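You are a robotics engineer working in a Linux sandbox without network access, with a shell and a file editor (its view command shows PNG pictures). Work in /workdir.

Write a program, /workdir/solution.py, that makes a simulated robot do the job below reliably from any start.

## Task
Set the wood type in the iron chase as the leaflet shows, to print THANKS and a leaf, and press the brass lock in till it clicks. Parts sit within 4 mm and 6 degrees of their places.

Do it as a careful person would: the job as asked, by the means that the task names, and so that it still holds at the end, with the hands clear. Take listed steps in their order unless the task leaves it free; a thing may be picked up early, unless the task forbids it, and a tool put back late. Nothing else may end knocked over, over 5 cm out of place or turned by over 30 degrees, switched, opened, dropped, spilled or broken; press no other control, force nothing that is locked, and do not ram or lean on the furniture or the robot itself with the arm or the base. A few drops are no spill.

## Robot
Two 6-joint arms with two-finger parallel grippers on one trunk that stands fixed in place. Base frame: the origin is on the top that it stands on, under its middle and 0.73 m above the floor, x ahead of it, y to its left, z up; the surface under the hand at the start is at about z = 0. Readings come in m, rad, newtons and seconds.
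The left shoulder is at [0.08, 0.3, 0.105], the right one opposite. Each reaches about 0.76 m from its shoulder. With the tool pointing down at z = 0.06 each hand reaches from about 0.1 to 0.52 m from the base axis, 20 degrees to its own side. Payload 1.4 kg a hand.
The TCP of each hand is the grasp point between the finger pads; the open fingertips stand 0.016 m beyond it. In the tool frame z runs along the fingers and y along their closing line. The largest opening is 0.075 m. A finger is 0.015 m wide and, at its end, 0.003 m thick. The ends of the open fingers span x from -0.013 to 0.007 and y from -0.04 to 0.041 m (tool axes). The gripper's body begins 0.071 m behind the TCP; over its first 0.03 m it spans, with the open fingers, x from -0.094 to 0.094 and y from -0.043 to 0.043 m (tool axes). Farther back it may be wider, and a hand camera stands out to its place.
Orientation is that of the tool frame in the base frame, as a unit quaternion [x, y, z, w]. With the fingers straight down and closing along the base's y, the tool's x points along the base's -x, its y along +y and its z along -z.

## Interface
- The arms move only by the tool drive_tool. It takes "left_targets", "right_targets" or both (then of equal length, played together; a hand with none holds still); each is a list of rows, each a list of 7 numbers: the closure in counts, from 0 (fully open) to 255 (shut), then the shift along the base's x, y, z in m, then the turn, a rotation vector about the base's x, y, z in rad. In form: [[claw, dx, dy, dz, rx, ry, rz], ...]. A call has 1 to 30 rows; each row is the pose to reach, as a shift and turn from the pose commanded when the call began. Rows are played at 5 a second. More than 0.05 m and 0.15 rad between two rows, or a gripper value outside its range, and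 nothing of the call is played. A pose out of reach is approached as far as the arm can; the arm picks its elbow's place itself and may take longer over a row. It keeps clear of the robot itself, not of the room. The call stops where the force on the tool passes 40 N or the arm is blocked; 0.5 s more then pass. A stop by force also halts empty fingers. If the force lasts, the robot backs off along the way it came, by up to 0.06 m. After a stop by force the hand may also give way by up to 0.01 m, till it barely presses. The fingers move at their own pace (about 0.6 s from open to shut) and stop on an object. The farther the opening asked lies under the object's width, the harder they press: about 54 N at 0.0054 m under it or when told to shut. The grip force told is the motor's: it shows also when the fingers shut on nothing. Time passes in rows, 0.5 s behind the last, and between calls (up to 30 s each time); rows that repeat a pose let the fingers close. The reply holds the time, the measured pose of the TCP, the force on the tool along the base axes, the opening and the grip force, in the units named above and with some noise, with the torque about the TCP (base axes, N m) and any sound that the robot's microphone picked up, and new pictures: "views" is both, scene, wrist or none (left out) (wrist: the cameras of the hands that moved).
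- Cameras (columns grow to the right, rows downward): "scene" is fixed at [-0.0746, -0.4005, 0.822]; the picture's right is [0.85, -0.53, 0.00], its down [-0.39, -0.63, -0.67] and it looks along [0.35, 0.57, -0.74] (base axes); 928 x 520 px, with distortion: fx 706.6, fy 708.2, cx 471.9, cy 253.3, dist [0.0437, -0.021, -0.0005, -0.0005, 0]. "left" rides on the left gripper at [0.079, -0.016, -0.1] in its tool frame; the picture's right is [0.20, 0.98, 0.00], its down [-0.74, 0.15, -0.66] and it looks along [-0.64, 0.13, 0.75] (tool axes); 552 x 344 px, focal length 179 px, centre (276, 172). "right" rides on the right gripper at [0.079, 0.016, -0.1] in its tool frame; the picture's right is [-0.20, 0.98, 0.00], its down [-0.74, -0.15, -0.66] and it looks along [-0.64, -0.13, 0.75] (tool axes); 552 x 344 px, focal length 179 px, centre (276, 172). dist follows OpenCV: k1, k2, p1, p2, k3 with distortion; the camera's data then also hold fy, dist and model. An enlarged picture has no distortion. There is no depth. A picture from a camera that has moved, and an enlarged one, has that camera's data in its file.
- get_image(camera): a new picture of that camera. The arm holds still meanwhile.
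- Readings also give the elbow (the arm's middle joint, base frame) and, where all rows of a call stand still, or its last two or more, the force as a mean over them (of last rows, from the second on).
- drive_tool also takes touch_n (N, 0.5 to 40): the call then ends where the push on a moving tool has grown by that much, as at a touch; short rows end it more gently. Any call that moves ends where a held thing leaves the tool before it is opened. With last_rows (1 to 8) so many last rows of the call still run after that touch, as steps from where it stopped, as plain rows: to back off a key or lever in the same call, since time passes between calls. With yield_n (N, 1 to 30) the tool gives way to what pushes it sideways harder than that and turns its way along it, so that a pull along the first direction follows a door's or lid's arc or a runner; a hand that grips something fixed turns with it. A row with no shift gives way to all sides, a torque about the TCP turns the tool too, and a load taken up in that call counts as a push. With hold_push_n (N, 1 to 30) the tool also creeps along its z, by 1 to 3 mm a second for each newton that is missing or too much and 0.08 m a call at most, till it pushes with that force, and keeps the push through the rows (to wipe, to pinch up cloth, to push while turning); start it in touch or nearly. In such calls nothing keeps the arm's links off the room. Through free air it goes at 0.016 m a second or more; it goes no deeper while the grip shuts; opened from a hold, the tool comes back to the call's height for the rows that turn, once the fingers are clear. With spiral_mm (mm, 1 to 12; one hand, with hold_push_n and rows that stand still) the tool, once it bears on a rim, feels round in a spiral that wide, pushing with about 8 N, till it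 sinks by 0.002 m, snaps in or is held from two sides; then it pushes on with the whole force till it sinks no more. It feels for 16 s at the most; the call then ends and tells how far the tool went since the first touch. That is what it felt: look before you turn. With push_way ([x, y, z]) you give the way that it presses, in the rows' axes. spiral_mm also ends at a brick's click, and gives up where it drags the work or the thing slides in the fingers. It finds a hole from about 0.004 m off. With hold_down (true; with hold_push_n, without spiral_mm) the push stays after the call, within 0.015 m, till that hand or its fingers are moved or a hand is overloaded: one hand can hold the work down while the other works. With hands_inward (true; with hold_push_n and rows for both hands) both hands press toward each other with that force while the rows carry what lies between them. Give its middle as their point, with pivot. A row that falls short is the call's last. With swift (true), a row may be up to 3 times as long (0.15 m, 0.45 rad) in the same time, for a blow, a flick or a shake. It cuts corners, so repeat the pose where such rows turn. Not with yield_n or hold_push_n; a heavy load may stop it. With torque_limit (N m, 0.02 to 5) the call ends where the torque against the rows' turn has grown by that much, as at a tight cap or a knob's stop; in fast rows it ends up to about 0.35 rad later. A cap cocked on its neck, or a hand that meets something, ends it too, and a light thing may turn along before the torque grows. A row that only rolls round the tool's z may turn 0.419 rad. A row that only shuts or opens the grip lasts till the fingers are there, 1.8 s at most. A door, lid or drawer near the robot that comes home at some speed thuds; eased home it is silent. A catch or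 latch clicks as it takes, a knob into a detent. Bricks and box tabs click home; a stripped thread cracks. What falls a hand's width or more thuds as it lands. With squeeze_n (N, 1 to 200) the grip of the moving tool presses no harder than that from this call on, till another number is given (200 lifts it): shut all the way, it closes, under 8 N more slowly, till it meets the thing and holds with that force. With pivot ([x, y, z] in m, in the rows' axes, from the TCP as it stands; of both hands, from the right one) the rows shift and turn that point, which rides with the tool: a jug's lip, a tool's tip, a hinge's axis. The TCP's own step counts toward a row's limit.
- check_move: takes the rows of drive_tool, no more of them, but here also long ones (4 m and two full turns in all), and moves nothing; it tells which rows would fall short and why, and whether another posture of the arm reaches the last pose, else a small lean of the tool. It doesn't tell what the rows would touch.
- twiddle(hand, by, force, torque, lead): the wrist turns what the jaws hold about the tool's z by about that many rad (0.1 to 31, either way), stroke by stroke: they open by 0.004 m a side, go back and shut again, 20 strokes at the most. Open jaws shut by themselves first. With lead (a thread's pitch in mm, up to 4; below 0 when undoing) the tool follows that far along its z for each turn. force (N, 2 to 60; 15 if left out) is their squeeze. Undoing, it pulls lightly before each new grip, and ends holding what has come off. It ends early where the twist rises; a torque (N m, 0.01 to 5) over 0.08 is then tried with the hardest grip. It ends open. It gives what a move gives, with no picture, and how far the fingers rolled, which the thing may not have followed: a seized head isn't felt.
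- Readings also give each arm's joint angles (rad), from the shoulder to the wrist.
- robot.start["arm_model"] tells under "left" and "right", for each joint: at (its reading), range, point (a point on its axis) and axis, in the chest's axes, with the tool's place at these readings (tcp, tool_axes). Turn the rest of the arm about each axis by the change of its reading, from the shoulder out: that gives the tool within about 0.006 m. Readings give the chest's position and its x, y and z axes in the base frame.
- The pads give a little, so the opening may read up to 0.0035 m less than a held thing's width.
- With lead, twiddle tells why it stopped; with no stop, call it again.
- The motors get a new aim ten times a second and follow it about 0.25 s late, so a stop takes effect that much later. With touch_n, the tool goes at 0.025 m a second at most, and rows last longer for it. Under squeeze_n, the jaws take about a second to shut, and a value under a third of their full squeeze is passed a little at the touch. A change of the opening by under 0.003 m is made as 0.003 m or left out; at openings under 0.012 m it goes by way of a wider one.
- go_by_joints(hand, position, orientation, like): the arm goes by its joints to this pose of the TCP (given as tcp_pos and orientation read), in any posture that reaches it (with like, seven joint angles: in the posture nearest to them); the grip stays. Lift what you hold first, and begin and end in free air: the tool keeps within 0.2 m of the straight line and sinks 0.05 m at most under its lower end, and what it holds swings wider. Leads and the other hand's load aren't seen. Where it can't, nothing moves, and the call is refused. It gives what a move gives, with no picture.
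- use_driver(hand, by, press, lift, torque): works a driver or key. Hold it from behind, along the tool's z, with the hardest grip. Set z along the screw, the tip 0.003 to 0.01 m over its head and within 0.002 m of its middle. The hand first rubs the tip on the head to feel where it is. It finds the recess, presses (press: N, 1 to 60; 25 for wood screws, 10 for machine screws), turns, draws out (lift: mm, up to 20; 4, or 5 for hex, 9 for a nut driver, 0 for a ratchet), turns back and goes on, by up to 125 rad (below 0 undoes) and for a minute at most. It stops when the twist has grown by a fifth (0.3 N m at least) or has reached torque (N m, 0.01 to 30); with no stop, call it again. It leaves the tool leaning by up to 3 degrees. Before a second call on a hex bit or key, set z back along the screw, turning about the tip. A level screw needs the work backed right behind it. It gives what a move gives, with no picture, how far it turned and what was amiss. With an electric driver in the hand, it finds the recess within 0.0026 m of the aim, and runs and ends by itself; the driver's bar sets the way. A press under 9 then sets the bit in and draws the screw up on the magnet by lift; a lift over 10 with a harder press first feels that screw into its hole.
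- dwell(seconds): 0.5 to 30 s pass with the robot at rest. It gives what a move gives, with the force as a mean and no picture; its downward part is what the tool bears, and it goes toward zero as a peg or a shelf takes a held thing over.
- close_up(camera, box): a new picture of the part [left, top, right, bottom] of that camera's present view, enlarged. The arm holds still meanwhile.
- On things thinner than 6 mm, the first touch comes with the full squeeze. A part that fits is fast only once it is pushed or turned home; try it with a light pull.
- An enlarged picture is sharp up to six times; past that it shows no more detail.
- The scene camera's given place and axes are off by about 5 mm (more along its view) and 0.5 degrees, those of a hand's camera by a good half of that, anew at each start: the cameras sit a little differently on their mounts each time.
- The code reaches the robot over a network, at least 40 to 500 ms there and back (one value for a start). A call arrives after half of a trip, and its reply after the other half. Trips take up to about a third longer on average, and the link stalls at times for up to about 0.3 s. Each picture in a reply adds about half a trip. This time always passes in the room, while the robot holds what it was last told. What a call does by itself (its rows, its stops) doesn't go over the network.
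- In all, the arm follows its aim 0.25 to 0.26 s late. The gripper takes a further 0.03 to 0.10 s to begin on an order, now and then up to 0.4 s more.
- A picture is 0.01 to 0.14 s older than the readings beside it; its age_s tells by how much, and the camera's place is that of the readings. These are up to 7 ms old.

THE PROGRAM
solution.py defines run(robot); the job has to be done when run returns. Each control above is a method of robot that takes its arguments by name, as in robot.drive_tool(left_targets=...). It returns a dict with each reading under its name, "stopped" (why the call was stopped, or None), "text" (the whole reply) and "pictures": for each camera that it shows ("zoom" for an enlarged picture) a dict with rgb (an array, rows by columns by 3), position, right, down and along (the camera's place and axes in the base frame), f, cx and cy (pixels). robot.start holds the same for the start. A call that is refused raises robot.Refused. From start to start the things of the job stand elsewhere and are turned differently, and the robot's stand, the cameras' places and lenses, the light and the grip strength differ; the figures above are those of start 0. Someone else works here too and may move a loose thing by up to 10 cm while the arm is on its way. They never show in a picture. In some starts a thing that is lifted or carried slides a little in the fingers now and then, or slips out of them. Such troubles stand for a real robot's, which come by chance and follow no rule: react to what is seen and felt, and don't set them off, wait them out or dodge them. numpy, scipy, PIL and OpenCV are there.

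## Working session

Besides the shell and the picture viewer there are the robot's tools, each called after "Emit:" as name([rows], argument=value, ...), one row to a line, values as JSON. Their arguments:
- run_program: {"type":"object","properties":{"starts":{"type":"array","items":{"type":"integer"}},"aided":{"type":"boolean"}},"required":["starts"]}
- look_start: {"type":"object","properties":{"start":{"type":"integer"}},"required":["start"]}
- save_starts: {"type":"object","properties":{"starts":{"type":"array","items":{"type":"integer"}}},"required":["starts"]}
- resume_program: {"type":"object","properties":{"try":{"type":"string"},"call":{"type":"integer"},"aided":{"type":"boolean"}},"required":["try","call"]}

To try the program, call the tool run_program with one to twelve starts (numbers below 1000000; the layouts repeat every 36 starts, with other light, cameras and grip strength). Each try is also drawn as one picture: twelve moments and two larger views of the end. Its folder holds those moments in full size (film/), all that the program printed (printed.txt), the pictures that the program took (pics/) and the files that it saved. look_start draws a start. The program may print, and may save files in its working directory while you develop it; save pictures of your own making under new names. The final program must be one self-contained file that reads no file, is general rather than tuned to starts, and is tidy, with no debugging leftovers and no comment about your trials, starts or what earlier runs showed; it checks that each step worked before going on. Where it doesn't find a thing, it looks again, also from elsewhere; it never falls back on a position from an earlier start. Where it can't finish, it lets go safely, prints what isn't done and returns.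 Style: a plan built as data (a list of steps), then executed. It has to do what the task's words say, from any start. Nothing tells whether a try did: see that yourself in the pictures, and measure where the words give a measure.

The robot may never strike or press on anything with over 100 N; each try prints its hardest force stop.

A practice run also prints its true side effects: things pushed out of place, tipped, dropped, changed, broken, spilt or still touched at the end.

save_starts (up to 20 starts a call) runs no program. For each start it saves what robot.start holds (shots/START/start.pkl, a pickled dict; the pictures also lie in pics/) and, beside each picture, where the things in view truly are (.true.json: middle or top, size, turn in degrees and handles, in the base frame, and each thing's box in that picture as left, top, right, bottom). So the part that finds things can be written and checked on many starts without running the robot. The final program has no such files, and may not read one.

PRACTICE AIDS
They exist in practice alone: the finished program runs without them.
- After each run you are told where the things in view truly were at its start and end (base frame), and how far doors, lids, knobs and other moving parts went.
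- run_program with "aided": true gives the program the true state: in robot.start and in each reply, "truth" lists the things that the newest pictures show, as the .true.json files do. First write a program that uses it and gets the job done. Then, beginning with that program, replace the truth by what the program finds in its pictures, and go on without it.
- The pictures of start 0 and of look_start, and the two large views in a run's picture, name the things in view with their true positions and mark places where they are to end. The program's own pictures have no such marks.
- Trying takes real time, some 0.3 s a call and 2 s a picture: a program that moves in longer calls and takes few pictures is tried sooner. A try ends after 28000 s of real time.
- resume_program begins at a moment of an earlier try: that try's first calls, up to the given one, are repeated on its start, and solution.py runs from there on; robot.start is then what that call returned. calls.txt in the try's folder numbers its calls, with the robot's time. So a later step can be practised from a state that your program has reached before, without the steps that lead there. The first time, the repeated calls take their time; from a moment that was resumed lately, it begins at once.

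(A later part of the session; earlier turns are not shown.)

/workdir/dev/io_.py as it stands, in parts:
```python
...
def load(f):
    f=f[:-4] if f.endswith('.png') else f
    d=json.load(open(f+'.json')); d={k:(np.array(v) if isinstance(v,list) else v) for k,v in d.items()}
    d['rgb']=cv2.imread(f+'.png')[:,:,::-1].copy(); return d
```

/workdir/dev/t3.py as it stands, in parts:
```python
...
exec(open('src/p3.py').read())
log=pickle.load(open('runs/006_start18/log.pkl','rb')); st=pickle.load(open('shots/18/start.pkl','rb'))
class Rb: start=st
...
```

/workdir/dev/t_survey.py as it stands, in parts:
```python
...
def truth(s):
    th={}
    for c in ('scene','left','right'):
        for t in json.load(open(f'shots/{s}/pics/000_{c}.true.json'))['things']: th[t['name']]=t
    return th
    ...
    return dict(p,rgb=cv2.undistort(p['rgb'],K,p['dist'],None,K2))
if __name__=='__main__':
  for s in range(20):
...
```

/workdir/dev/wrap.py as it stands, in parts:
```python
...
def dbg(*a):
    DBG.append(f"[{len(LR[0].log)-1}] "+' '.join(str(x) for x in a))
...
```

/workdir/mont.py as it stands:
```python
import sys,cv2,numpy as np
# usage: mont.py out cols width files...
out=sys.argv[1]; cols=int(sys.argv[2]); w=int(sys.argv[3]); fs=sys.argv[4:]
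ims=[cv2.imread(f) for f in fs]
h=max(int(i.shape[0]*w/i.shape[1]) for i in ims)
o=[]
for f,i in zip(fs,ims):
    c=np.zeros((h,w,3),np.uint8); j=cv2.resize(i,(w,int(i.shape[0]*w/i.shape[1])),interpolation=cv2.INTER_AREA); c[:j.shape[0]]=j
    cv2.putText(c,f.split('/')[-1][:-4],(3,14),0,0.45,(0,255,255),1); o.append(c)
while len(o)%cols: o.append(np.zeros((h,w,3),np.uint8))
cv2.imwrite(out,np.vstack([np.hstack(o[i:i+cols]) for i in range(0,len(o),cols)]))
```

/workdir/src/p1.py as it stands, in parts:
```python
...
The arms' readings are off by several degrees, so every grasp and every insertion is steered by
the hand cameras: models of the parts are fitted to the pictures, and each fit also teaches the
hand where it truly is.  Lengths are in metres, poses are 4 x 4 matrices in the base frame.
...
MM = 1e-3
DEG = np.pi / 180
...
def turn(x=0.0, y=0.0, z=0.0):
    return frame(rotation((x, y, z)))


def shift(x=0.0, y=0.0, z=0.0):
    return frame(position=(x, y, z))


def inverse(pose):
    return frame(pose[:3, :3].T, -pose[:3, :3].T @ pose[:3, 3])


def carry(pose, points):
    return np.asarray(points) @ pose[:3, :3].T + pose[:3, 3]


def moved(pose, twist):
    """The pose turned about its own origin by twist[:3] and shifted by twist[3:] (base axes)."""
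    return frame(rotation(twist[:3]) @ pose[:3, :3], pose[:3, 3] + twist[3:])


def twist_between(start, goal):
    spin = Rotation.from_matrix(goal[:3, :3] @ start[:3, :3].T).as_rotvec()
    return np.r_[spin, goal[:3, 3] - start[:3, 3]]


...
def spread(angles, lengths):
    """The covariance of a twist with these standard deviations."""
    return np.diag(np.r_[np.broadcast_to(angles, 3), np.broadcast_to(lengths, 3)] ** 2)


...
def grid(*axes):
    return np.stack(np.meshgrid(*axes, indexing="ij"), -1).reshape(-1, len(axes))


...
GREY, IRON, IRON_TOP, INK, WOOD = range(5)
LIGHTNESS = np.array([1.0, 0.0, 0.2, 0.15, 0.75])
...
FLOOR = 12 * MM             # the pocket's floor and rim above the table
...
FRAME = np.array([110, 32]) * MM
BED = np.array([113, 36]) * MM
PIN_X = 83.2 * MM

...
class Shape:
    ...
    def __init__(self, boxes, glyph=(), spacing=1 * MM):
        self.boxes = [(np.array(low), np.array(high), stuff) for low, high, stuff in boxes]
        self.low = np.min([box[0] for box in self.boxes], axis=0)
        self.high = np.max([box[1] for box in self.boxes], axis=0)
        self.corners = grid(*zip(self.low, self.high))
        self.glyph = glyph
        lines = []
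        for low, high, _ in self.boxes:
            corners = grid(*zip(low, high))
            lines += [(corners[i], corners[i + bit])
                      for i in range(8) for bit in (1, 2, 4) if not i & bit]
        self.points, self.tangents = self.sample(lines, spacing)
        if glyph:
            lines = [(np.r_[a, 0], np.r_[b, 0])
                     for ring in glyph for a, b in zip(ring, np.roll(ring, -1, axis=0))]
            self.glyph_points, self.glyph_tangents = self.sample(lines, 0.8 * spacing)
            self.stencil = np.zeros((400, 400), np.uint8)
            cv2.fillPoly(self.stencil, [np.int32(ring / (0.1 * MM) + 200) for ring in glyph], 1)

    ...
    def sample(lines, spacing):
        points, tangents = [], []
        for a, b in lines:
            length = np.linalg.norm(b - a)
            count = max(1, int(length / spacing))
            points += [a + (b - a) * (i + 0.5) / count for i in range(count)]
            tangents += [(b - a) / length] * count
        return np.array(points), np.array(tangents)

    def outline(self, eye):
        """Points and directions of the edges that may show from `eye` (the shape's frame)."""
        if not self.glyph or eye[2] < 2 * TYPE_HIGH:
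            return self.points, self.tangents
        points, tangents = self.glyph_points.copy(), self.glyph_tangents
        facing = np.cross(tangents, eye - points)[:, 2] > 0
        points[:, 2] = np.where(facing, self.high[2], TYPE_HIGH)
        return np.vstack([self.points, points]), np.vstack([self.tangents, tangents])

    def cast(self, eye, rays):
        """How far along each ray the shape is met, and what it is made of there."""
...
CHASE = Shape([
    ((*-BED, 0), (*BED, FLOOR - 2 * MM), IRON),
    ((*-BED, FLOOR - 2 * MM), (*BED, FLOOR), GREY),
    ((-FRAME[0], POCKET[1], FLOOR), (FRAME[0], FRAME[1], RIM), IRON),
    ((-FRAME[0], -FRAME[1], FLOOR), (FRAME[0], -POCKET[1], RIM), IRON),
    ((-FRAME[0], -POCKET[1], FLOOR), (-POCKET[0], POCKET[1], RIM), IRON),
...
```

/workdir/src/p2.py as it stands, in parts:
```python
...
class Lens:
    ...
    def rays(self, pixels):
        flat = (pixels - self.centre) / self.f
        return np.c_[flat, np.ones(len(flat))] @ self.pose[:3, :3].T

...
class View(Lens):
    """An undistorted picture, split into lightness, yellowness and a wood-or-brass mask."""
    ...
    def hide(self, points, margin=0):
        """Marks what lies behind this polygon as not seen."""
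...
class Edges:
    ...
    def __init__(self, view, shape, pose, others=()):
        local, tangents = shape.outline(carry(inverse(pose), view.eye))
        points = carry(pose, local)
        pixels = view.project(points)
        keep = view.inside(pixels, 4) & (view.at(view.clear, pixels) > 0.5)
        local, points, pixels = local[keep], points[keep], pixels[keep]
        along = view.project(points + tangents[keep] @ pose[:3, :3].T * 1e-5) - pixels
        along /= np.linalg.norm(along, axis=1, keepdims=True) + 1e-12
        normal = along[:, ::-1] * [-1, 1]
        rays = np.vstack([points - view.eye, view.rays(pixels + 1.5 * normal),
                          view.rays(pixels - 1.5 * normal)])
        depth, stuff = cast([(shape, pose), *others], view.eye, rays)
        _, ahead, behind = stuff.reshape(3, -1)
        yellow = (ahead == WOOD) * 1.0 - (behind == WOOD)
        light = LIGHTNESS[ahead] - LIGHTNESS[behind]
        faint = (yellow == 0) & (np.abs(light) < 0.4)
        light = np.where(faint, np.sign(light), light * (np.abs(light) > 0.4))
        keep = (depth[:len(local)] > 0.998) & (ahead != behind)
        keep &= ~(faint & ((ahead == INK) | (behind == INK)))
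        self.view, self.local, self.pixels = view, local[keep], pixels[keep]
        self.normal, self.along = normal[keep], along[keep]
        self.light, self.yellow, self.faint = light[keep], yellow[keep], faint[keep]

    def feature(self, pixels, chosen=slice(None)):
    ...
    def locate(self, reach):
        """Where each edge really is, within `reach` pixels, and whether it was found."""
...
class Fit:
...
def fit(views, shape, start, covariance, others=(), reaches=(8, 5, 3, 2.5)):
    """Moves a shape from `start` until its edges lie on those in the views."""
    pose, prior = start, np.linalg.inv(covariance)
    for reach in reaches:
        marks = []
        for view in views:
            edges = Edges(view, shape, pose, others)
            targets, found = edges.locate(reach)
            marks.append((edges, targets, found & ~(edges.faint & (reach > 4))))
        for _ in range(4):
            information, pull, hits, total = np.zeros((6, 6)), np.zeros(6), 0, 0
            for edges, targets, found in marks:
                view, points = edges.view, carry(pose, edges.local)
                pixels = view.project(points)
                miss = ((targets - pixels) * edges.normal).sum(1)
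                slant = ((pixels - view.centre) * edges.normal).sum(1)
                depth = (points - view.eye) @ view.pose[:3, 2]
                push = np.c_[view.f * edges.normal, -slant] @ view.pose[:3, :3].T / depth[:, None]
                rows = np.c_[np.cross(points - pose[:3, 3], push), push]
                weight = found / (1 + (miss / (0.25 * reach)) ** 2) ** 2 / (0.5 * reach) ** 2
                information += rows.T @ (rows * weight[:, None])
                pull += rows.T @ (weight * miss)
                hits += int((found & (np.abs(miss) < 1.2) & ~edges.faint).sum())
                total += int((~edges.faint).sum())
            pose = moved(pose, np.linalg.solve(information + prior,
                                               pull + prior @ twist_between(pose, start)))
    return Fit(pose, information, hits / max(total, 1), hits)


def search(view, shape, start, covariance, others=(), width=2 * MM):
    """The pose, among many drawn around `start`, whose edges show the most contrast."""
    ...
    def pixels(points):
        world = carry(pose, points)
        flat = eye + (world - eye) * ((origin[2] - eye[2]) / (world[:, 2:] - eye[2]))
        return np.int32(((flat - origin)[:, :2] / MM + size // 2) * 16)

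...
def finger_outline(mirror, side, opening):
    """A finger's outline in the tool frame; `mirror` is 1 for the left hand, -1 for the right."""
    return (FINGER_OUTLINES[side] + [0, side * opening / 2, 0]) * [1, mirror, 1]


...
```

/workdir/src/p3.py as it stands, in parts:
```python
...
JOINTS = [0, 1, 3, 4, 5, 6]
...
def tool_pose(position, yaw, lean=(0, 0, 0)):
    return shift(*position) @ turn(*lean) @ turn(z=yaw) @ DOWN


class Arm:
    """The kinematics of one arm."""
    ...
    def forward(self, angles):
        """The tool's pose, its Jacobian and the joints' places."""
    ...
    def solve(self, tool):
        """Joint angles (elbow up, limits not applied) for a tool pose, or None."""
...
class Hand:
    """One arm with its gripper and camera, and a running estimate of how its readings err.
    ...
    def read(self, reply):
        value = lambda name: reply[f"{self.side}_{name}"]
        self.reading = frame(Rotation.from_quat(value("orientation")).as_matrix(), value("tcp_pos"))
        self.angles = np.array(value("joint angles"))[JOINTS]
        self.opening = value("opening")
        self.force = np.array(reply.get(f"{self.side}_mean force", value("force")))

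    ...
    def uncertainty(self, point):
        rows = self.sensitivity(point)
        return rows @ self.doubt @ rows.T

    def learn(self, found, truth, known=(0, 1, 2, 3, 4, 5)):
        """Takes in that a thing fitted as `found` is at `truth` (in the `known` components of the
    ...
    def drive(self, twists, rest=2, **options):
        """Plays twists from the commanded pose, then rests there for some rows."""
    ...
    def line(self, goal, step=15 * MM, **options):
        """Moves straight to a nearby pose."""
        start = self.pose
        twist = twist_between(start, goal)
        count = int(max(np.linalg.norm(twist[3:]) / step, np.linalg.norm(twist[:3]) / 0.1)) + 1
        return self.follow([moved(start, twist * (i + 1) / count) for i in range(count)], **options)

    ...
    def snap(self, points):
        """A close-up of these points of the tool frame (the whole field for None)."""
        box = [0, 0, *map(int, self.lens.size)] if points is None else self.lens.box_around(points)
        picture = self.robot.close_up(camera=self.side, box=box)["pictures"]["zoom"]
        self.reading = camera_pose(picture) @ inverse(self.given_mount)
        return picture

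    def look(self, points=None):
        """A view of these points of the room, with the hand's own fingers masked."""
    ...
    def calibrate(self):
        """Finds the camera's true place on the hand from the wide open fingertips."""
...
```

```bash
cd /workdir && cat runs/007_start0/dbg.txt; ls runs/007_start0/pics | head -40
```

```text
[2] True [-0.03  0.12 -2.86]
[4] first sup 0.91 n 877 innov rot [ 2.6   0.12 -0.92] pos [ 2.56 17.47  2.4 ] | true-read rot [ 2.6   0.12 -0.92] pos [ 2.56 17.47  2.4 ]
[7] 0 0.07 -90 sup 0.98 n 241 innov rot [ 0.36 -0.14 -0.25] pos [ 1.58 -0.47 -4.09] | true-read rot [ 2.95 -0.13 -1.11] pos [ 4.4  17.08 -2.01]
[7]    off rot [ 0.67  0.14 -0.39] pos [ 0.75  1.76 -4.7 ]
[9] 0.08 0.06 -90 sup 0.89 n 420 innov rot [0.72 1.61 0.01] pos [ 0.97 -9.01 -0.11] | true-read rot [ 3.56  2.02 -1.09] pos [ 3.04  7.68 -1.42]
[9]    off rot [ 1.01  2.07 -0.09] pos [  0.49 -10.45   0.56]
[11] -0.08 0.06 -90 sup 0.96 n 238 innov rot [-0.05 -0.03 -0.13] pos [ 0.03  1.83 -2.63] | true-read rot [ 3.88  0.73 -1.03] pos [ 7.1  13.   -3.84]
[11]    off rot [-1.04 -0.78 -0.17] pos [-1.18  2.6  -0.88]
[13] 0 0.07 0 sup 0.92 n 946 innov rot [ 0.4   0.87 -0.21] pos [ 0.39 -3.4   0.79] | true-read rot [ 3.8   2.81 -1.25] pos [ 2.54  8.73 -2.5 ]
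[13]    off rot [ 0.4   1.44 -0.31] pos [ 1.72 -4.89  0.89]
[15] 0 0.07 50 sup 0.94 n 396 innov rot [ 0.03  0.25 -0.01] pos [-0.31 -0.05 -1.12] | true-read rot [ 3.64  3.25 -1.18] pos [ 0.92  8.02 -6.08]
[15]    off rot [0.2  0.11 0.09] pos [-0.34  0.97 -1.77]
[18] 0.08 0.06 -90 sup 0.99 n 367 innov rot [-0.08 -0.14  0.06] pos [ 1.18 -0.93 -0.82] | true-read rot [ 3.62  2.79 -0.98] pos [ 3.51  8.19 -2.2 ]
[18]    off rot [0.09 0.28 0.8 ] pos [-0.65  1.06  1.37]
[20] 0.0 0.06 -90 sup 0.99 n 282 innov rot [ 0.11 -0.6   0.05] pos [-0.55 -0.26 -1.26] | true-read rot [ 4.21  1.4  -0.87] pos [ 5.24 10.41 -3.29]
[20]    off rot [-0.3  -1.11 -0.21] pos [ 1.88 -0.74 -2.01]
[20] [ 0.17  0.45  0.17  3.46  1.94 -0.83] [13.17 -2.12]
[22] 3 0.7 read [ 0.66 -0.05  1.32] true [-0.27  0.19  1.27] [-0.54  0.31 -0.4 ]
[24] 3 1.4 read [0.36 0.25 1.42] true [-0.78  0.44  1.37] [-0.54  0.31 -0.42]
[26] 3 2.1 read [0.46 0.15 1.42] true [-0.74  0.34  1.29] [-0.64  0.3  -0.31]
[28] 3 2.8 read [1.26 0.25 1.82] true [-0.17  0.32  1.68] [-0.61  0.18 -0.46]
[30] 3 2.1 read [1.26 0.15 1.82] true [-0.17  0.53  1.66] [-0.67  0.49 -0.26]
[32] 3 1.4 read [ 1.06 -0.15  1.92] true [-0.37  0.19  1.8 ] [-0.73  0.47 -0.15]
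[34] 3 0.7 read [ 1.06 -0.15  1.92] true [-0.31  0.21  1.67] [-0.74  0.48 -0.16]
[36] 3 -0.0 read [ 0.16 -0.15  1.42] true [-1.08  0.21  0.84] [-0.92  0.46 -0.39]
[38] 3 -0.7 read [ 0.06 -0.15  1.42] true [-1.1   0.22  0.71] [-0.93  0.46 -0.39]
[40] 3 -1.4 read [-1.14 -0.15  1.02] true [-2.24  0.04  0.51] [-0.83  0.25  0.  ]
[42] 3 -0.7 read [-1.24 -0.15  1.02] true [-2.29  0.05  0.49] [-0.83  0.26 -0.01]
[44] 3 -0.0 read [-1.24 -0.15  1.02] true [-2.29  0.06  0.52] [-0.83  0.26 -0.01]
[45] 4 0.7 read [ 1.13  0.24 -0.09] true [ 1.1   0.23 -0.08] [0. 0. 0.]
[46] 4 1.4 read [ 1.13  0.24 -0.09] true [ 1.1   0.23 -0.08] [0. 0. 0.]
[47] 4 2.1 read [ 0.93  0.84 -0.29] true [ 0.88  0.82 -0.27] [0. 0. 0.]
[48] 4 2.8 read [0.73 1.74 0.01] true [0.67 1.71 0.04] [0. 0. 0.]
[49] 4 2.1 read [0.43 1.34 0.01] true [0.38 1.32 0.05] [0. 0. 0.]
[50] 4 1.4 read [0.43 1.24 0.01] true [0.38 1.23 0.05] [0. 0. 0.]
[51] 4 0.7 read [0.33 1.14 0.01] true [0.31 1.14 0.05] [0. 0. 0.]
[52] 4 -0.0 read [-0.17  0.34  0.11] true [-0.17  0.36  0.16] [0. 0. 0.]
[53] 4 -0.7 read [0.03 0.44 0.11] true [0.01 0.45 0.16] [0. 0. 0.]
[54] 4 -1.4 read [ 1.13 -0.66  1.11] true [ 1.13 -0.63  1.13] [0. 0. 0.]
[55] 4 -0.7 read [ 1.13 -0.56  1.21] true [ 1.13 -0.53  1.23] [0. 0. 0.]
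[56] 4 -0.0 read [ 1.03 -0.56  1.21] true [ 1.03 -0.53  1.23] [0. 0. 0.]
[57] 5 0.7 read [-0.4  0.6  0.1] true [-0.42  0.58  0.17] [0. 0. 0.]
[58] 5 1.4 read [-0.3  0.6  0.1] true [-0.32  0.58  0.17] [0. 0. 0.]
[59] 5 2.1 read [-0.3  0.5  0.1] true [-0.32  0.48  0.17] [0. 0. 0.]
[60] 5 2.8 read [-0.6  1.   0.6] true [-0.61  0.98  0.67] [0. 0. 0.]
[61] 5 2.1 read [-0.7  0.8  0.6] true [-0.71  0.78  0.67] [0. 0. 0.]
[62] 5 1.4 read [-0.5  0.5  0.4] true [-0.49  0.5   0.44] [0. 0. 0.]
[63] 5 0.7 read [-0.3  0.3 -0.1] true [-0.3   0.31 -0.04] [0. 0. 0.]
[64] 5 -0.0 read [-0.3  0.3 -0.1] true [-0.3   0.31 -0.04] [0. 0. 0.]
[65] 5 -0.7 read [-0.3  0.3 -0.2] true [-0.3   0.31 -0.14] [0. 0. 0.]
[66] 5 -1.4 read [-0.8  0.1 -1.7] true [-0.81  0.13 -1.62] [0. 0. 0.]
[67] 5 -0.7 read [-1.   0.7 -1.2] true [-1.01  0.73 -1.1 ] [0. 0. 0.]
[68] 5 -0.0 read [-1.   0.7 -1.2] true [-1.01  0.73 -1.1 ] [0. 0. 0.]
000_left.json
000_left.png
000_right.json
000_right.png
000_scene.json
000_scene.png
002_zoom.json
002_zoom.png
005_zoom.json
005_zoom.png
008_zoom.json
008_zoom.png
011_zoom.json
011_zoom.png
013_zoom.json
013_zoom.png
016_zoom.json
016_zoom.png
018_zoom.json
018_zoom.png
022_zoom.json
022_zoom.png
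024_zoom.json
024_zoom.png
027_zoom.json
027_zoom.png
029_zoom.json
029_zoom.png
031_zoom.json
031_zoom.png
034_zoom.json
034_zoom.png
036_zoom.json
036_zoom.png
038_zoom.json
038_zoom.png
041_zoom.json
041_zoom.png
043_zoom.json
043_zoom.png
```

```bash
cd /workdir && cat > dev/e6.py <<'EOF'
def fmt(t): return f"rot {t[:3]/DEG} pos {t[3:]/MM}"
REC=[]
def run(robot):
    h=Hand(robot,'left'); t=robot.truth['iron chase']; C=shift(*t['centre'][:2])@turn(z=-np.pi/2); cy=C[1,3]; cx=C[0,3]
    cmd=np.zeros(6)
    def see(tag,wide=False):
        r=h.reading
        v=h.look(None if wide else carry(C,grid([.0,.125],[-.045,.045],[0,.02])))
        cov=4*h.uncertainty(C[:3,3])+spread(.5*DEG,2*MM); p0=h.pose
        f=fit([v],CHASE,search(v,CHASE,C,cov/2),cov)
        REC.append(dict(tag=tag,angles=h.angles.copy(),reading=r,reading2=h.reading,true=C@inverse(f.pose)@p0,sup=f.support,n=f.count,cmd=cmd.copy(),force=h.force))
        if f.support>.5: h.learn(f,C)
    h.line(tool_pose((cx-.08,.3,.12),0),step=.03); dbg(h.calibrate(),(h.mount-h.given_mount)[:3,3]/MM)
    h.line(tool_pose((cx,cy,.12),-np.pi/2),step=.03); see('first',True)
    h.line(tool_pose((cx,cy-.075,.065),-np.pi/2),step=.03); see('second')
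    for ax,st in ((3,2*MM),(4,2*MM),(5,2*MM),(0,DEG),(1,DEG),(2,DEG)):
        for d in [1]*4+[-1]*8+[1]*4:
            tw=np.zeros(6); tw[ax]=d*st; cmd+=tw; h.drive([tw]); see(f'ax{ax}')
    pickle.dump((REC,robot.start['arm_model']),open('rec.pkl','wb'))
EOF
cat src/p1.py src/p2.py src/p3.py dev/e6.py dev/wrap.py > solution.py; python3 -c "
import json;print(json.load(open('runs/007_start0/pics/000_left.json')));print(json.load(open('runs/007_start0/pics/005_zoom.json')))"
```

```text
{'position': [0.3209, 0.2818, 0.2059], 'right': [-0.2027, 0.9793, 0.0027], 'down': [0.7522, 0.154, 0.6406], 'along': [0.6268, 0.132, -0.7679], 'f': 178.8, 'cx': 276.0, 'cy': 172.0, 'age_s': 0.021}
{'position': [0.324, 0.1911, 0.2186], 'right': [0.9784, 0.2068, 0.0039], 'down': [0.1526, -0.7343, 0.6613], 'along': [0.1397, -0.6464, -0.75], 'f': 178.8, 'cx': 276.0, 'cy': 172.0, 'age_s': 0.032}
```

Emit:
run_program(starts=[0], aided=true)

```text
start 0: the program ran to its end; ended at 180 s after 198 calls; force stops 0; side effects: none; picture: runs/008_start0/film.png
truly, at the start (base frame, m): leaf block middle [0.288, 0.358, 0.012], turned -1.0 degrees; letter s block middle [0.245, -0.044, 0.012], turned 90.0 degrees; letter k block middle [0.233, 0.159, 0.012], turned 44.0 degrees; letter n block middle [0.433, 0.181, 0.012], turned 67.0 degrees; letter a block middle [0.228, 0.091, 0.012], turned 36.0 degrees; letter h block middle [0.376, -0.1, 0.012], turned -167.0 degrees; letter t block middle [0.426, 0.309, 0.012], turned 128.0 degrees; brass lock middle [0.255, 0.238, 0.011], turned -138.0 degrees; leaf pane middle [0.365, -0.307, 0.01], turned -165.0 degrees; leaf pane middle [0.48, -0.307, 0.01], turned 35.0 degrees; leaf pane middle [0.345, -0.235, 0.01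], turned 91.0 degrees; leaf pane middle [0.479, -0.228, 0.01], turned 134.0 degrees; iron chase middle [0.34, 0.11, 0.012], turned -90.0 degrees; large silicone mat middle [0.36, -0.49, 0.001], turned -90.0 degrees; leaf frame middle [0.36, -0.492, 0.006], turned -90.0 degrees; thanks type leaflet middle [0.57, 0.079, 0.133], turned -91.0 degrees
truly, at the end (base frame, m): leaf block middle [0.288, 0.358, 0.012], turned -1.0 degrees; letter s block middle [0.245, -0.044, 0.012], turned 90.0 degrees; letter k block middle [0.233, 0.159, 0.012], turned 44.0 degrees; letter n block middle [0.433, 0.181, 0.012], turned 67.0 degrees; letter a block middle [0.228, 0.091, 0.012], turned 36.0 degrees; letter h block middle [0.376, -0.1, 0.012], turned -167.0 degrees; letter t block middle [0.426, 0.309, 0.012], turned 128.0 degrees; brass lock middle [0.255, 0.238, 0.011], turned -138.0 degrees; iron chase middle [0.34, 0.11, 0.012], turned -90.0 degrees; leaf pane middle [0.365, -0.307, 0.01], turned -165.0 degrees; leaf pane middle [0.48, -0.307, 0.01], turned 35.0 degrees; leaf pane middle [0.345, -0.235, 0.01], turned 91.0 degrees; leaf pane middle [0.479, -0.228, 0.01], turned 134.0 degrees; thanks type leaflet middle [0.57, 0.079, 0.133], turned -91.0 degrees; large silicone mat middle [0.36, -0.49, 0.001], turned -90.0 degrees; leaf frame middle [0.36, -0.492, 0.006], turned -90.0 degrees
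```

```bash
cd /workdir && cat > dev/t4.py <<'EOF'
import pickle,sys
exec(open('src/p1.py').read()+open('src/p2.py').read()+open('src/p3.py').read())
np.set_printoptions(precision=2,suppress=True,linewidth=200,floatmode='fixed')
REC,model=pickle.load(open(sys.argv[1],'rb'))
arm=Arm(model['left'],np.array([0,0,.105]))
def ik(T,q):
    q=q.copy()
    for _ in range(8):
        P,J,_=arm.forward(q); q+=np.linalg.solve(J,twist_between(P,T))
    return q
r0=REC[1]
import matplotlib; matplotlib.use('Agg'); import matplotlib.pyplot as plt
Q=[];D=[];C=[];RT=[];TT=[]
for r in REC[1:]:
    qr=ik(r['reading2'],r['angles']); qt=ik(r['true'],qr)
    Q.append(qr); D.append(qt-qr); C.append(r['cmd']); RT.append(twist_between(r0['reading2'],r['reading2'])); TT.append(twist_between(r0['true'],r['true']))
Q,D,C,RT,TT=map(np.array,(Q,D,C,RT,TT))
fig,ax=plt.subplots(6,2,figsize=(16,13))
for j in range(6):
    ax[j,0].plot((Q[:,j]-Q[0,j])/DEG,label='read'); ax[j,0].plot(D[:,j]/DEG,'.-',label='true-read'); ax[j,0].set_ylabel(f'J{JOINTS[j]+1}'); ax[j,0].grid()
    k=[3,4,5,0,1,2][j]; u=MM if k>2 else DEG
    ax[j,1].plot(C[:,k]/u,'k',lw=.5); ax[j,1].plot(RT[:,k]/u); ax[j,1].plot(TT[:,k]/u,'.-'); ax[j,1].grid(); ax[j,1].set_ylabel('x y z rx ry rz'.split()[j])
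ax[0,0].legend(); plt.tight_layout(); plt.savefig('m.png',dpi=80)
print(min(r['sup'] for r in REC),min(r['n'] for r in REC))
EOF
python3 dev/t4.py runs/008_start0/rec.pkl
```

```text
Traceback (most recent call last):
  File "/workdir/dev/t4.py", line 12, in <module>
    import matplotlib; matplotlib.use('Agg'); import matplotlib.pyplot as plt
    ^^^^^^^^^^^^^^^^^
ModuleNotFoundError: No module named 'matplotlib'
```

```bash
cd /workdir && cat > dev/plot.py <<'EOF'
import numpy as np, cv2
def plot(panels,cols=2,W=640,H=170,out='m.png'):
    rows=(len(panels)+cols-1)//cols; im=np.full((rows*H,cols*W,3),255,np.uint8)
    col=[(200,80,0),(0,120,255),(0,150,0),(0,0,200),(0,0,0)]
    for i,(title,series) in enumerate(panels):
        x0,y0=(i%cols)*W+45,(i//cols)*H+8; w,h=W-55,H-20
        lo=min(np.nanmin(s) for s in series); hi=max(np.nanmax(s) for s in series)+1e-9
        for v in np.linspace(lo,hi,5):
            y=int(y0+h-(v-lo)/(hi-lo)*h); cv2.line(im,(x0,y),(x0+w,y),(220,220,220),1); cv2.putText(im,f'{v:.1f}',(x0-43,y+4),0,.38,(0,0,0),1,cv2.LINE_AA)
        for s,c in zip(series,col):
            p=np.int32(np.c_[x0+np.arange(len(s))/(len(s)-1)*w,y0+h-(np.array(s)-lo)/(hi-lo)*h]); cv2.polylines(im,[p],False,c,1,cv2.LINE_AA)
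            for q in p: cv2.circle(im,tuple(map(int,q)),1,c,-1)
        cv2.putText(im,title,(x0+4,y0+12),0,.5,(0,0,0),1,cv2.LINE_AA)
    cv2.imwrite(out,im)
EOF
python3 - <<'EOF'
s=open('/workdir/dev/t4.py').read()
s=s.replace("import matplotlib; matplotlib.use('Agg'); import matplotlib.pyplot as plt","from plot import plot")
s=s[:s.index('fig,ax')]+"""P=[]
for j in range(6):
    k=[3,4,5,0,1,2][j]; u=MM if k>2 else DEG
    P+=[(f'J{JOINTS[j]+1} read(blue) true-read(orange)',[(Q[:,j]-Q[0,j])/DEG,D[:,j]/DEG]),('x y z rx ry rz'.split()[j]+' read, true, cmd(green)',[RT[:,k]/u,TT[:,k]/u,C[:,k]/u])]
plot(P)
print(min(r['sup'] for r in REC),min(r['n'] for r in REC))
"""
open('/workdir/dev/t4.py','w').write(s)
EOF
python3 dev/t4.py runs/008_start0/rec.pkl
```

```text
0.7228144989339019 302
```

View /workdir/m.png

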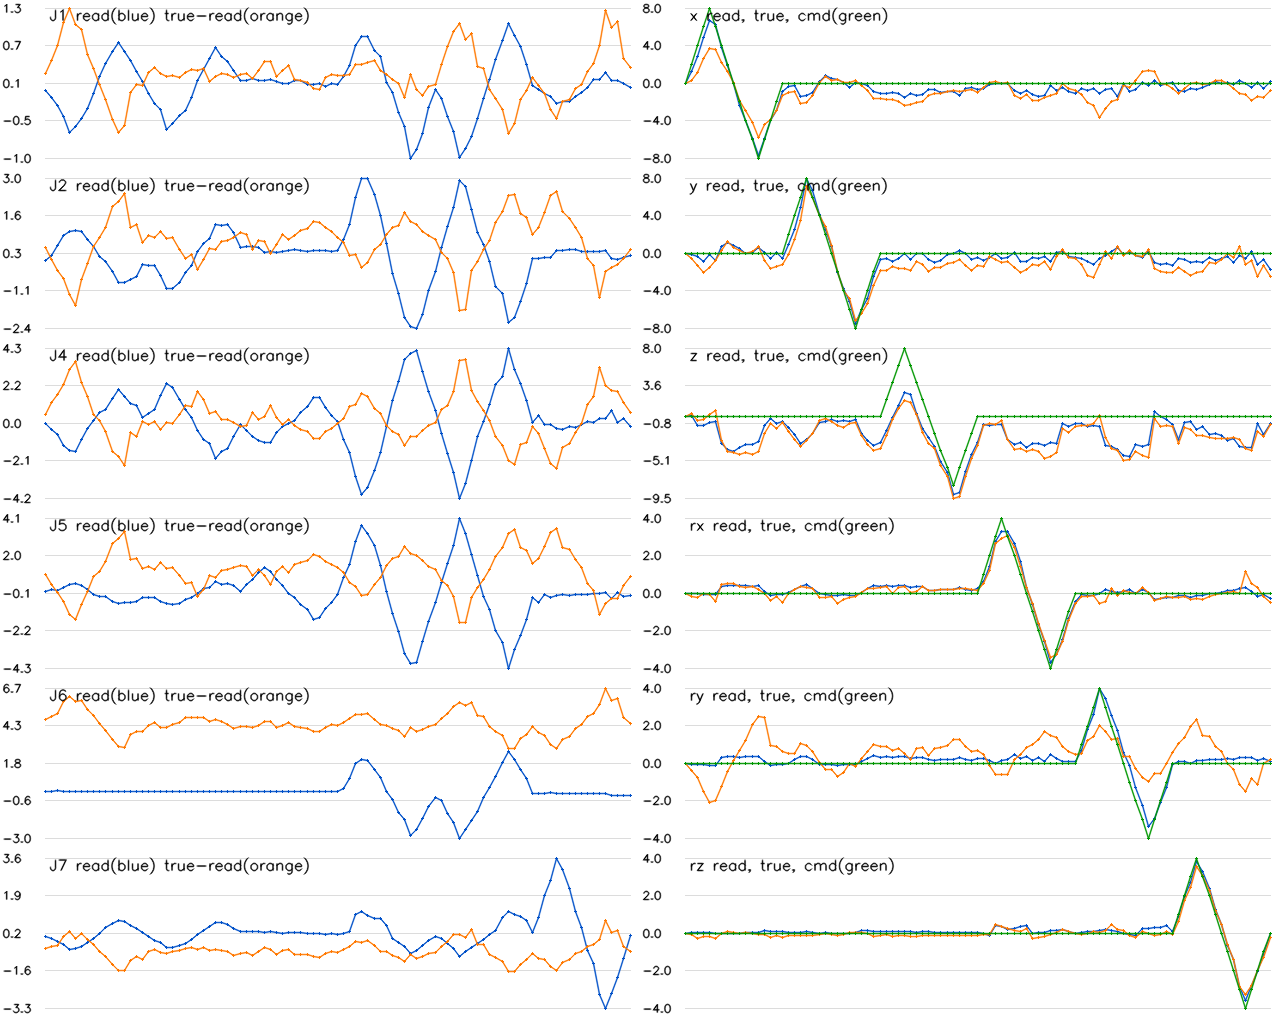

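```bash
cd /workdir && ls runs/008_start0 && head -5 runs/008_start0/calls.txt | cut -c1-200; df -h . | tail -1
cat > dev/replay.py <<'EOF'
"""offline replay of a run: R=Replay(folder); g=program(folder or None)"""
import pickle,glob,sys,os,json,numpy as np,cv2
class End(BaseException): pass
class Replay:
    class Refused(Exception): pass
    def __init__(s,folder,stop=None):
        s.log=pickle.load(open(folder+'/log.pkl','rb')); s.i=0; s.stop=stop
        files=sorted(glob.glob(folder+'/pics/*.png')); s.files={}; left={}
        for f in files: left.setdefault(f.rsplit('_',1)[1][:-4],[]).append(f)
        for i,(n,kw,r) in enumerate(s.log):
            for c in r['pictures']: s.files[i,c]=left[c].pop(0)
        s.start=s.reply(0)
    def reply(s,i):
        r=dict(s.log[i][2]); r['pictures']={c:dict(p,rgb=cv2.imread(s.files[i,c])[...,::-1].copy()) for c,p in r['pictures'].items()}; return r
    def __getattr__(s,name):
        def f(**kw):
            s.i+=1
            if s.i>=len(s.log) or s.log[s.i][0]!=name or (s.stop and s.i>s.stop): raise End(f'{s.i} {name}')
            return s.reply(s.i)
        return f
def source(*extra):
    return ''.join(open(f).read() for f in sorted(glob.glob('/workdir/src/p*.py'))+list(extra))
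def overlay(g,view,bodies,scale=2,others=(),crop=None):
    im=cv2.resize(view.rgb[...,::-1],None,fx=scale,fy=scale,interpolation=cv2.INTER_CUBIC)
    im[cv2.resize(view.clear,im.shape[1::-1])<.5]//=2
    for shape,pose in bodies:
        e=g['Edges'](view,shape,pose,[b for b in list(bodies)+list(others) if b[0] is not shape]); t,ok=e.locate(2.5)
        for p,q,k,f in zip(e.pixels,t,ok,e.faint):
            good=k and np.linalg.norm(p-q)<1.2
            cv2.circle(im,tuple(np.int32(((p+.5)*scale-.5)*16)),16,((255,200,0) if f else (0,255,0)) if good else ((255,0,255) if f else (0,0,255)),-1,cv2.LINE_AA,4)
    return im
def keep_rgb(g):
    init=g['View'].__init__
    def wrapped(s,picture,*a,**k): init(s,picture,*a,**k); s.rgb=picture['rgb']
    g['View'].__init__=wrapped
EOF
cat > dev/t5.py <<'EOF'
from replay import *
g={'__name__':'x'}; exec(source(),g); keep_rgb(g); globals().update(g)
R=Replay('runs/008_start0'); REC,_=pickle.load(open('runs/008_start0/rec.pkl','rb'))
zs=[i for i,l in enumerate(R.log) if l[0]=='close_up'][1:]
h=Hand(R,'left'); h.mount=shift(-.03*MM,.12*MM,-2.86*MM)@h.given_mount
C=shift(.34,.11)@turn(z=-np.pi/2); ims=[]
for k in (5,13):
    v=View(R.reply(zs[k])['pictures']['zoom'],REC[k]['true']@h.mount,h.gains); ims.append(overlay(g,v,[(CHASE,C)]))
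cv2.imwrite('m.png',np.vstack(ims))
EOF
python3 dev/t5.py
```

```text
calls.txt
dbg.txt
film
film.png
log.pkl
pics
printed.txt
rec.pkl
solution.py
1 2.0 s drive_tool
2 2.4 s close_up
3 7.0 s drive_tool
4 7.2 s close_up
5 9.4 s drive_tool
/dev/vda        252G  1.6G   80G   2% /
```

View /workdir/m.png

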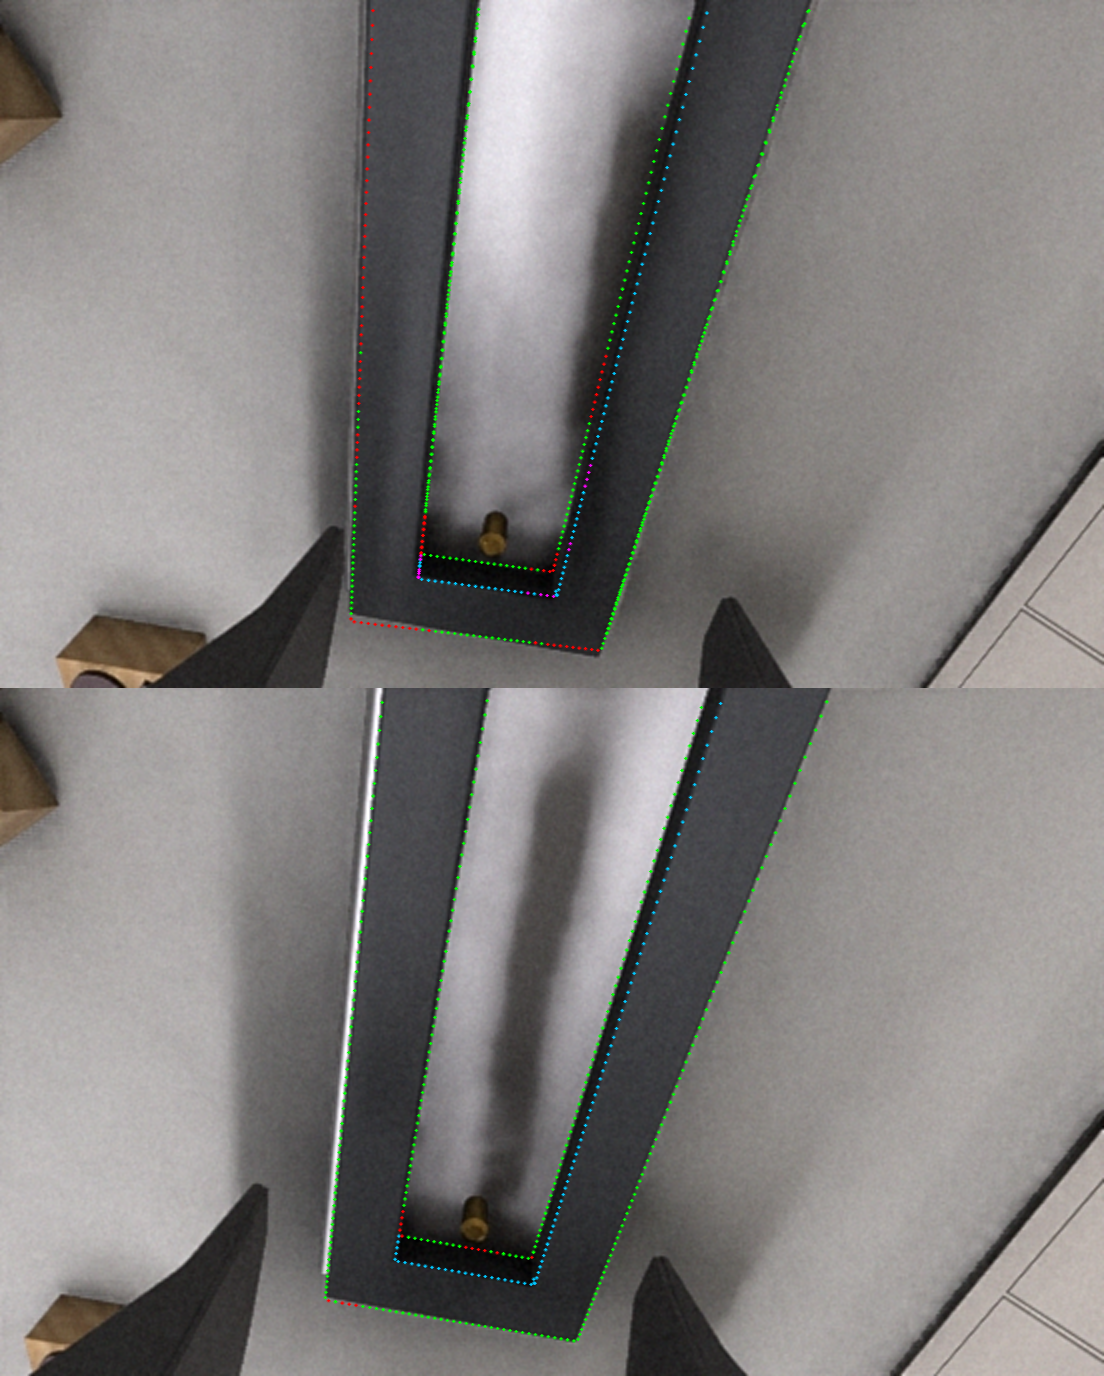

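```bash
cd /workdir && python3 - <<'EOF'
s=open('src/p2.py').read()
old=s[s.index("        rays = np.vstack([points - view.eye, view.rays(pixels + 1.5 * normal),"):s.index("        self.view, self.local, self.pixels = view, local[keep]")]
new='''        rays = np.vstack([points - view.eye] + [view.rays(pixels + gap * normal)
                                                for gap in (0.1, -0.1, 2, -2)])
        depth, stuff = cast([(shape, pose), *others], view.eye, rays)
        _, ahead, behind, far_ahead, far_behind = stuff.reshape(5, -1)
        yellow = (ahead == WOOD) * 1.0 - (behind == WOOD)
        light = LIGHTNESS[ahead] - LIGHTNESS[behind]
        faint = (yellow == 0) & (np.abs(light) < 0.4)
        light = np.where(faint, np.sign(light), light * (np.abs(light) > 0.4))
        keep = (depth[:len(local)] > 0.998) & (ahead != behind)
        keep &= ~(faint & ((ahead == INK) | (behind == INK)))
        for near, far in ((ahead, far_ahead), (behind, far_behind)):     # no other edge close by
            keep &= (near == far) | (~faint & (np.abs(LIGHTNESS[near] - LIGHTNESS[far]) < 0.22))
'''
s=s.replace(old,new); open('src/p2.py','w').write(s)
s=open('src/p1.py').read()
s=s.replace("((*-BED, FLOOR - 2 * MM), (*BED, FLOOR), GREY),","((*-PLATE, FLOOR - 2 * MM), (*PLATE, FLOOR), GREY),")
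s=s.replace("BED = np.array([113, 36]) * MM\n","PLATE = np.array([112, 34]) * MM\nBED = np.array([114, 36]) * MM\n")
open('src/p1.py','w').write(s)
EOF
cat > dev/t6.py <<'EOF'
from replay import *
g={'__name__':'x'}; exec(source(),g); keep_rgb(g); globals().update(g)
R=Replay('runs/008_start0'); REC,model=pickle.load(open('runs/008_start0/rec.pkl','rb'))
zs=[i for i,l in enumerate(R.log) if l[0]=='close_up'][1:]
h=Hand(R,'left'); h.mount=shift(-.03*MM,.12*MM,-2.86*MM)@h.given_mount
C=shift(.34,.11)@turn(z=-np.pi/2); ims=[]
for k,r in enumerate(REC):
    p0=r['true'] if k<2 else moved(r['reading2'],twist_between(REC[1]['reading2'],REC[1]['true']))
    v=View(R.reply(zs[k])['pictures']['zoom'],p0@h.mount,h.gains)
    for side in (-1,1): v.hide(carry(p0,finger_outline(1,side,.075)),v.f*.012)
    cov=spread(2*DEG,4*MM)
    f=fit([v],CHASE,search(v,CHASE,C,cov/2),cov); r.update(true=C@inverse(f.pose)@p0,sup=f.support,n=f.count)
    if k in (5,13): ims.append(overlay(g,v,[(CHASE,f.pose)]))
pickle.dump((REC,model),open('dev/rec2.pkl','wb'))
cv2.imwrite('m2.png',np.vstack(ims))
EOF
time python3 dev/t6.py; python3 dev/t4.py dev/rec2.pkl
```

```text
0.739010989010989 269
real	0m11.673s
user	0m11.566s
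sys	0m0.648s
```

View /workdir/m.png

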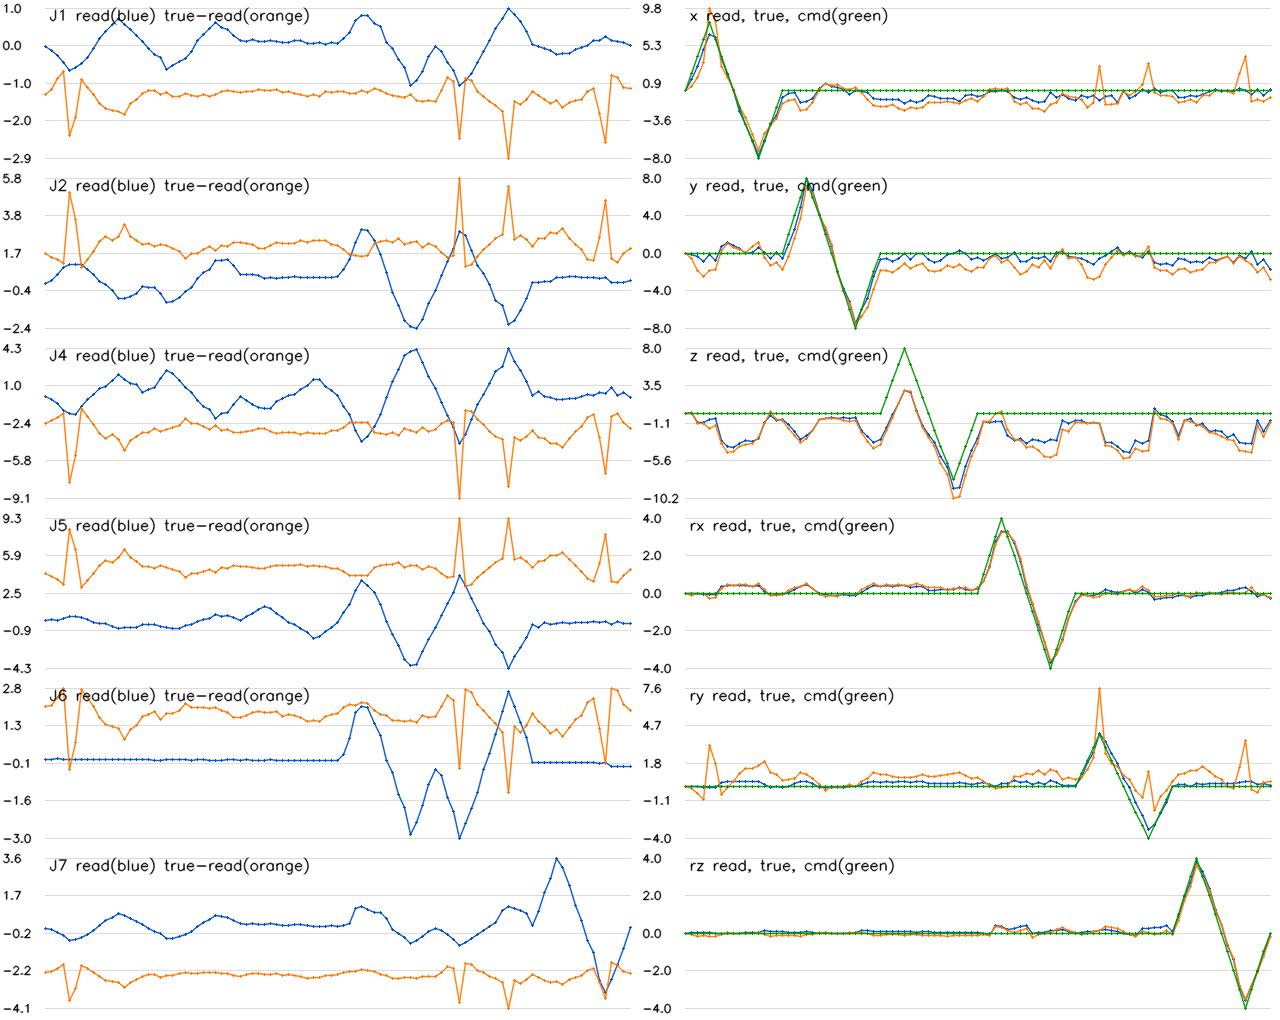

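```bash
cd /workdir && python3 - <<'EOF'
s=open('src/p1.py').read()
s=s.replace("self.points, self.tangents = self.sample(lines, spacing)","self.points, self.tangents, self.lines = self.sample(lines, spacing)")
s=s.replace("self.glyph_points, self.glyph_tangents = self.sample(lines, 0.8 * spacing)","self.glyph_points, self.glyph_tangents, self.glyph_lines = self.sample(lines, 0.8 * spacing)")
s=s.replace('''        points, tangents = [], []
        for a, b in lines:''','''        points, tangents, numbers = [], [], []
        for number, (a, b) in enumerate(lines):''')
s=s.replace('''            tangents += [(b - a) / length] * count
        return np.array(points), np.array(tangents)''','''            tangents += [(b - a) / length] * count
            numbers += [number] * count
        return np.array(points), np.array(tangents), np.array(numbers)''')
s=s.replace('''"""Points and directions of the edges that may show from `eye` (the shape's frame)."""''','''"""Points, directions and numbers of the edges that may show from `eye` (shape's frame)."""''')
s=s.replace("            return self.points, self.tangents\n","            return self.points, self.tangents, self.lines\n")
s=s.replace("        return np.vstack([self.points, points]), np.vstack([self.tangents, tangents])","""        return (np.vstack([self.points, points]), np.vstack([self.tangents, tangents]),
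                np.r_[self.lines, self.glyph_lines + len(self.lines)])""")
open('src/p1.py','w').write(s)
s=open('src/p2.py').read()
s=s.replace("local, tangents = shape.outline(","local, tangents, lines = shape.outline(")
s=s.replace("        local, points, pixels = local[keep], points[keep], pixels[keep]\n","        local, points, pixels, lines = local[keep], points[keep], pixels[keep], lines[keep]\n")
s=s.replace("        self.normal, self.along = normal[keep], along[keep]\n","""        self.normal, self.along = normal[keep], along[keep]
        self.members = np.unique(lines[keep])[:, None] == lines[keep]
""")
s=s.replace('''                information += rows.T @ (rows * weight[:, None])
                pull += rows.T @ (weight * miss)
''','''                # The points of one straight edge share a bias, which limits what they tell together.
                shares = edges.members * weight
                bias = 0.3 ** 2 + (0.12 * MM * view.f / np.linalg.norm(pose[:3, 3] - view.eye)) ** 2
                common = shares @ rows
                freed = common.T / (shares.sum(1) + 1 / bias)
                information += rows.T @ (rows * weight[:, None]) - freed @ common
                pull += rows.T @ (weight * miss) - freed @ (shares @ miss)
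''')
open('src/p2.py','w').write(s)
EOF
python3 dev/t6.py; python3 dev/t4.py dev/rec2.pkl; python3 mont.py m3.png 2 800 m.png m2.png
```

```text
0.7638888888888888 271
```

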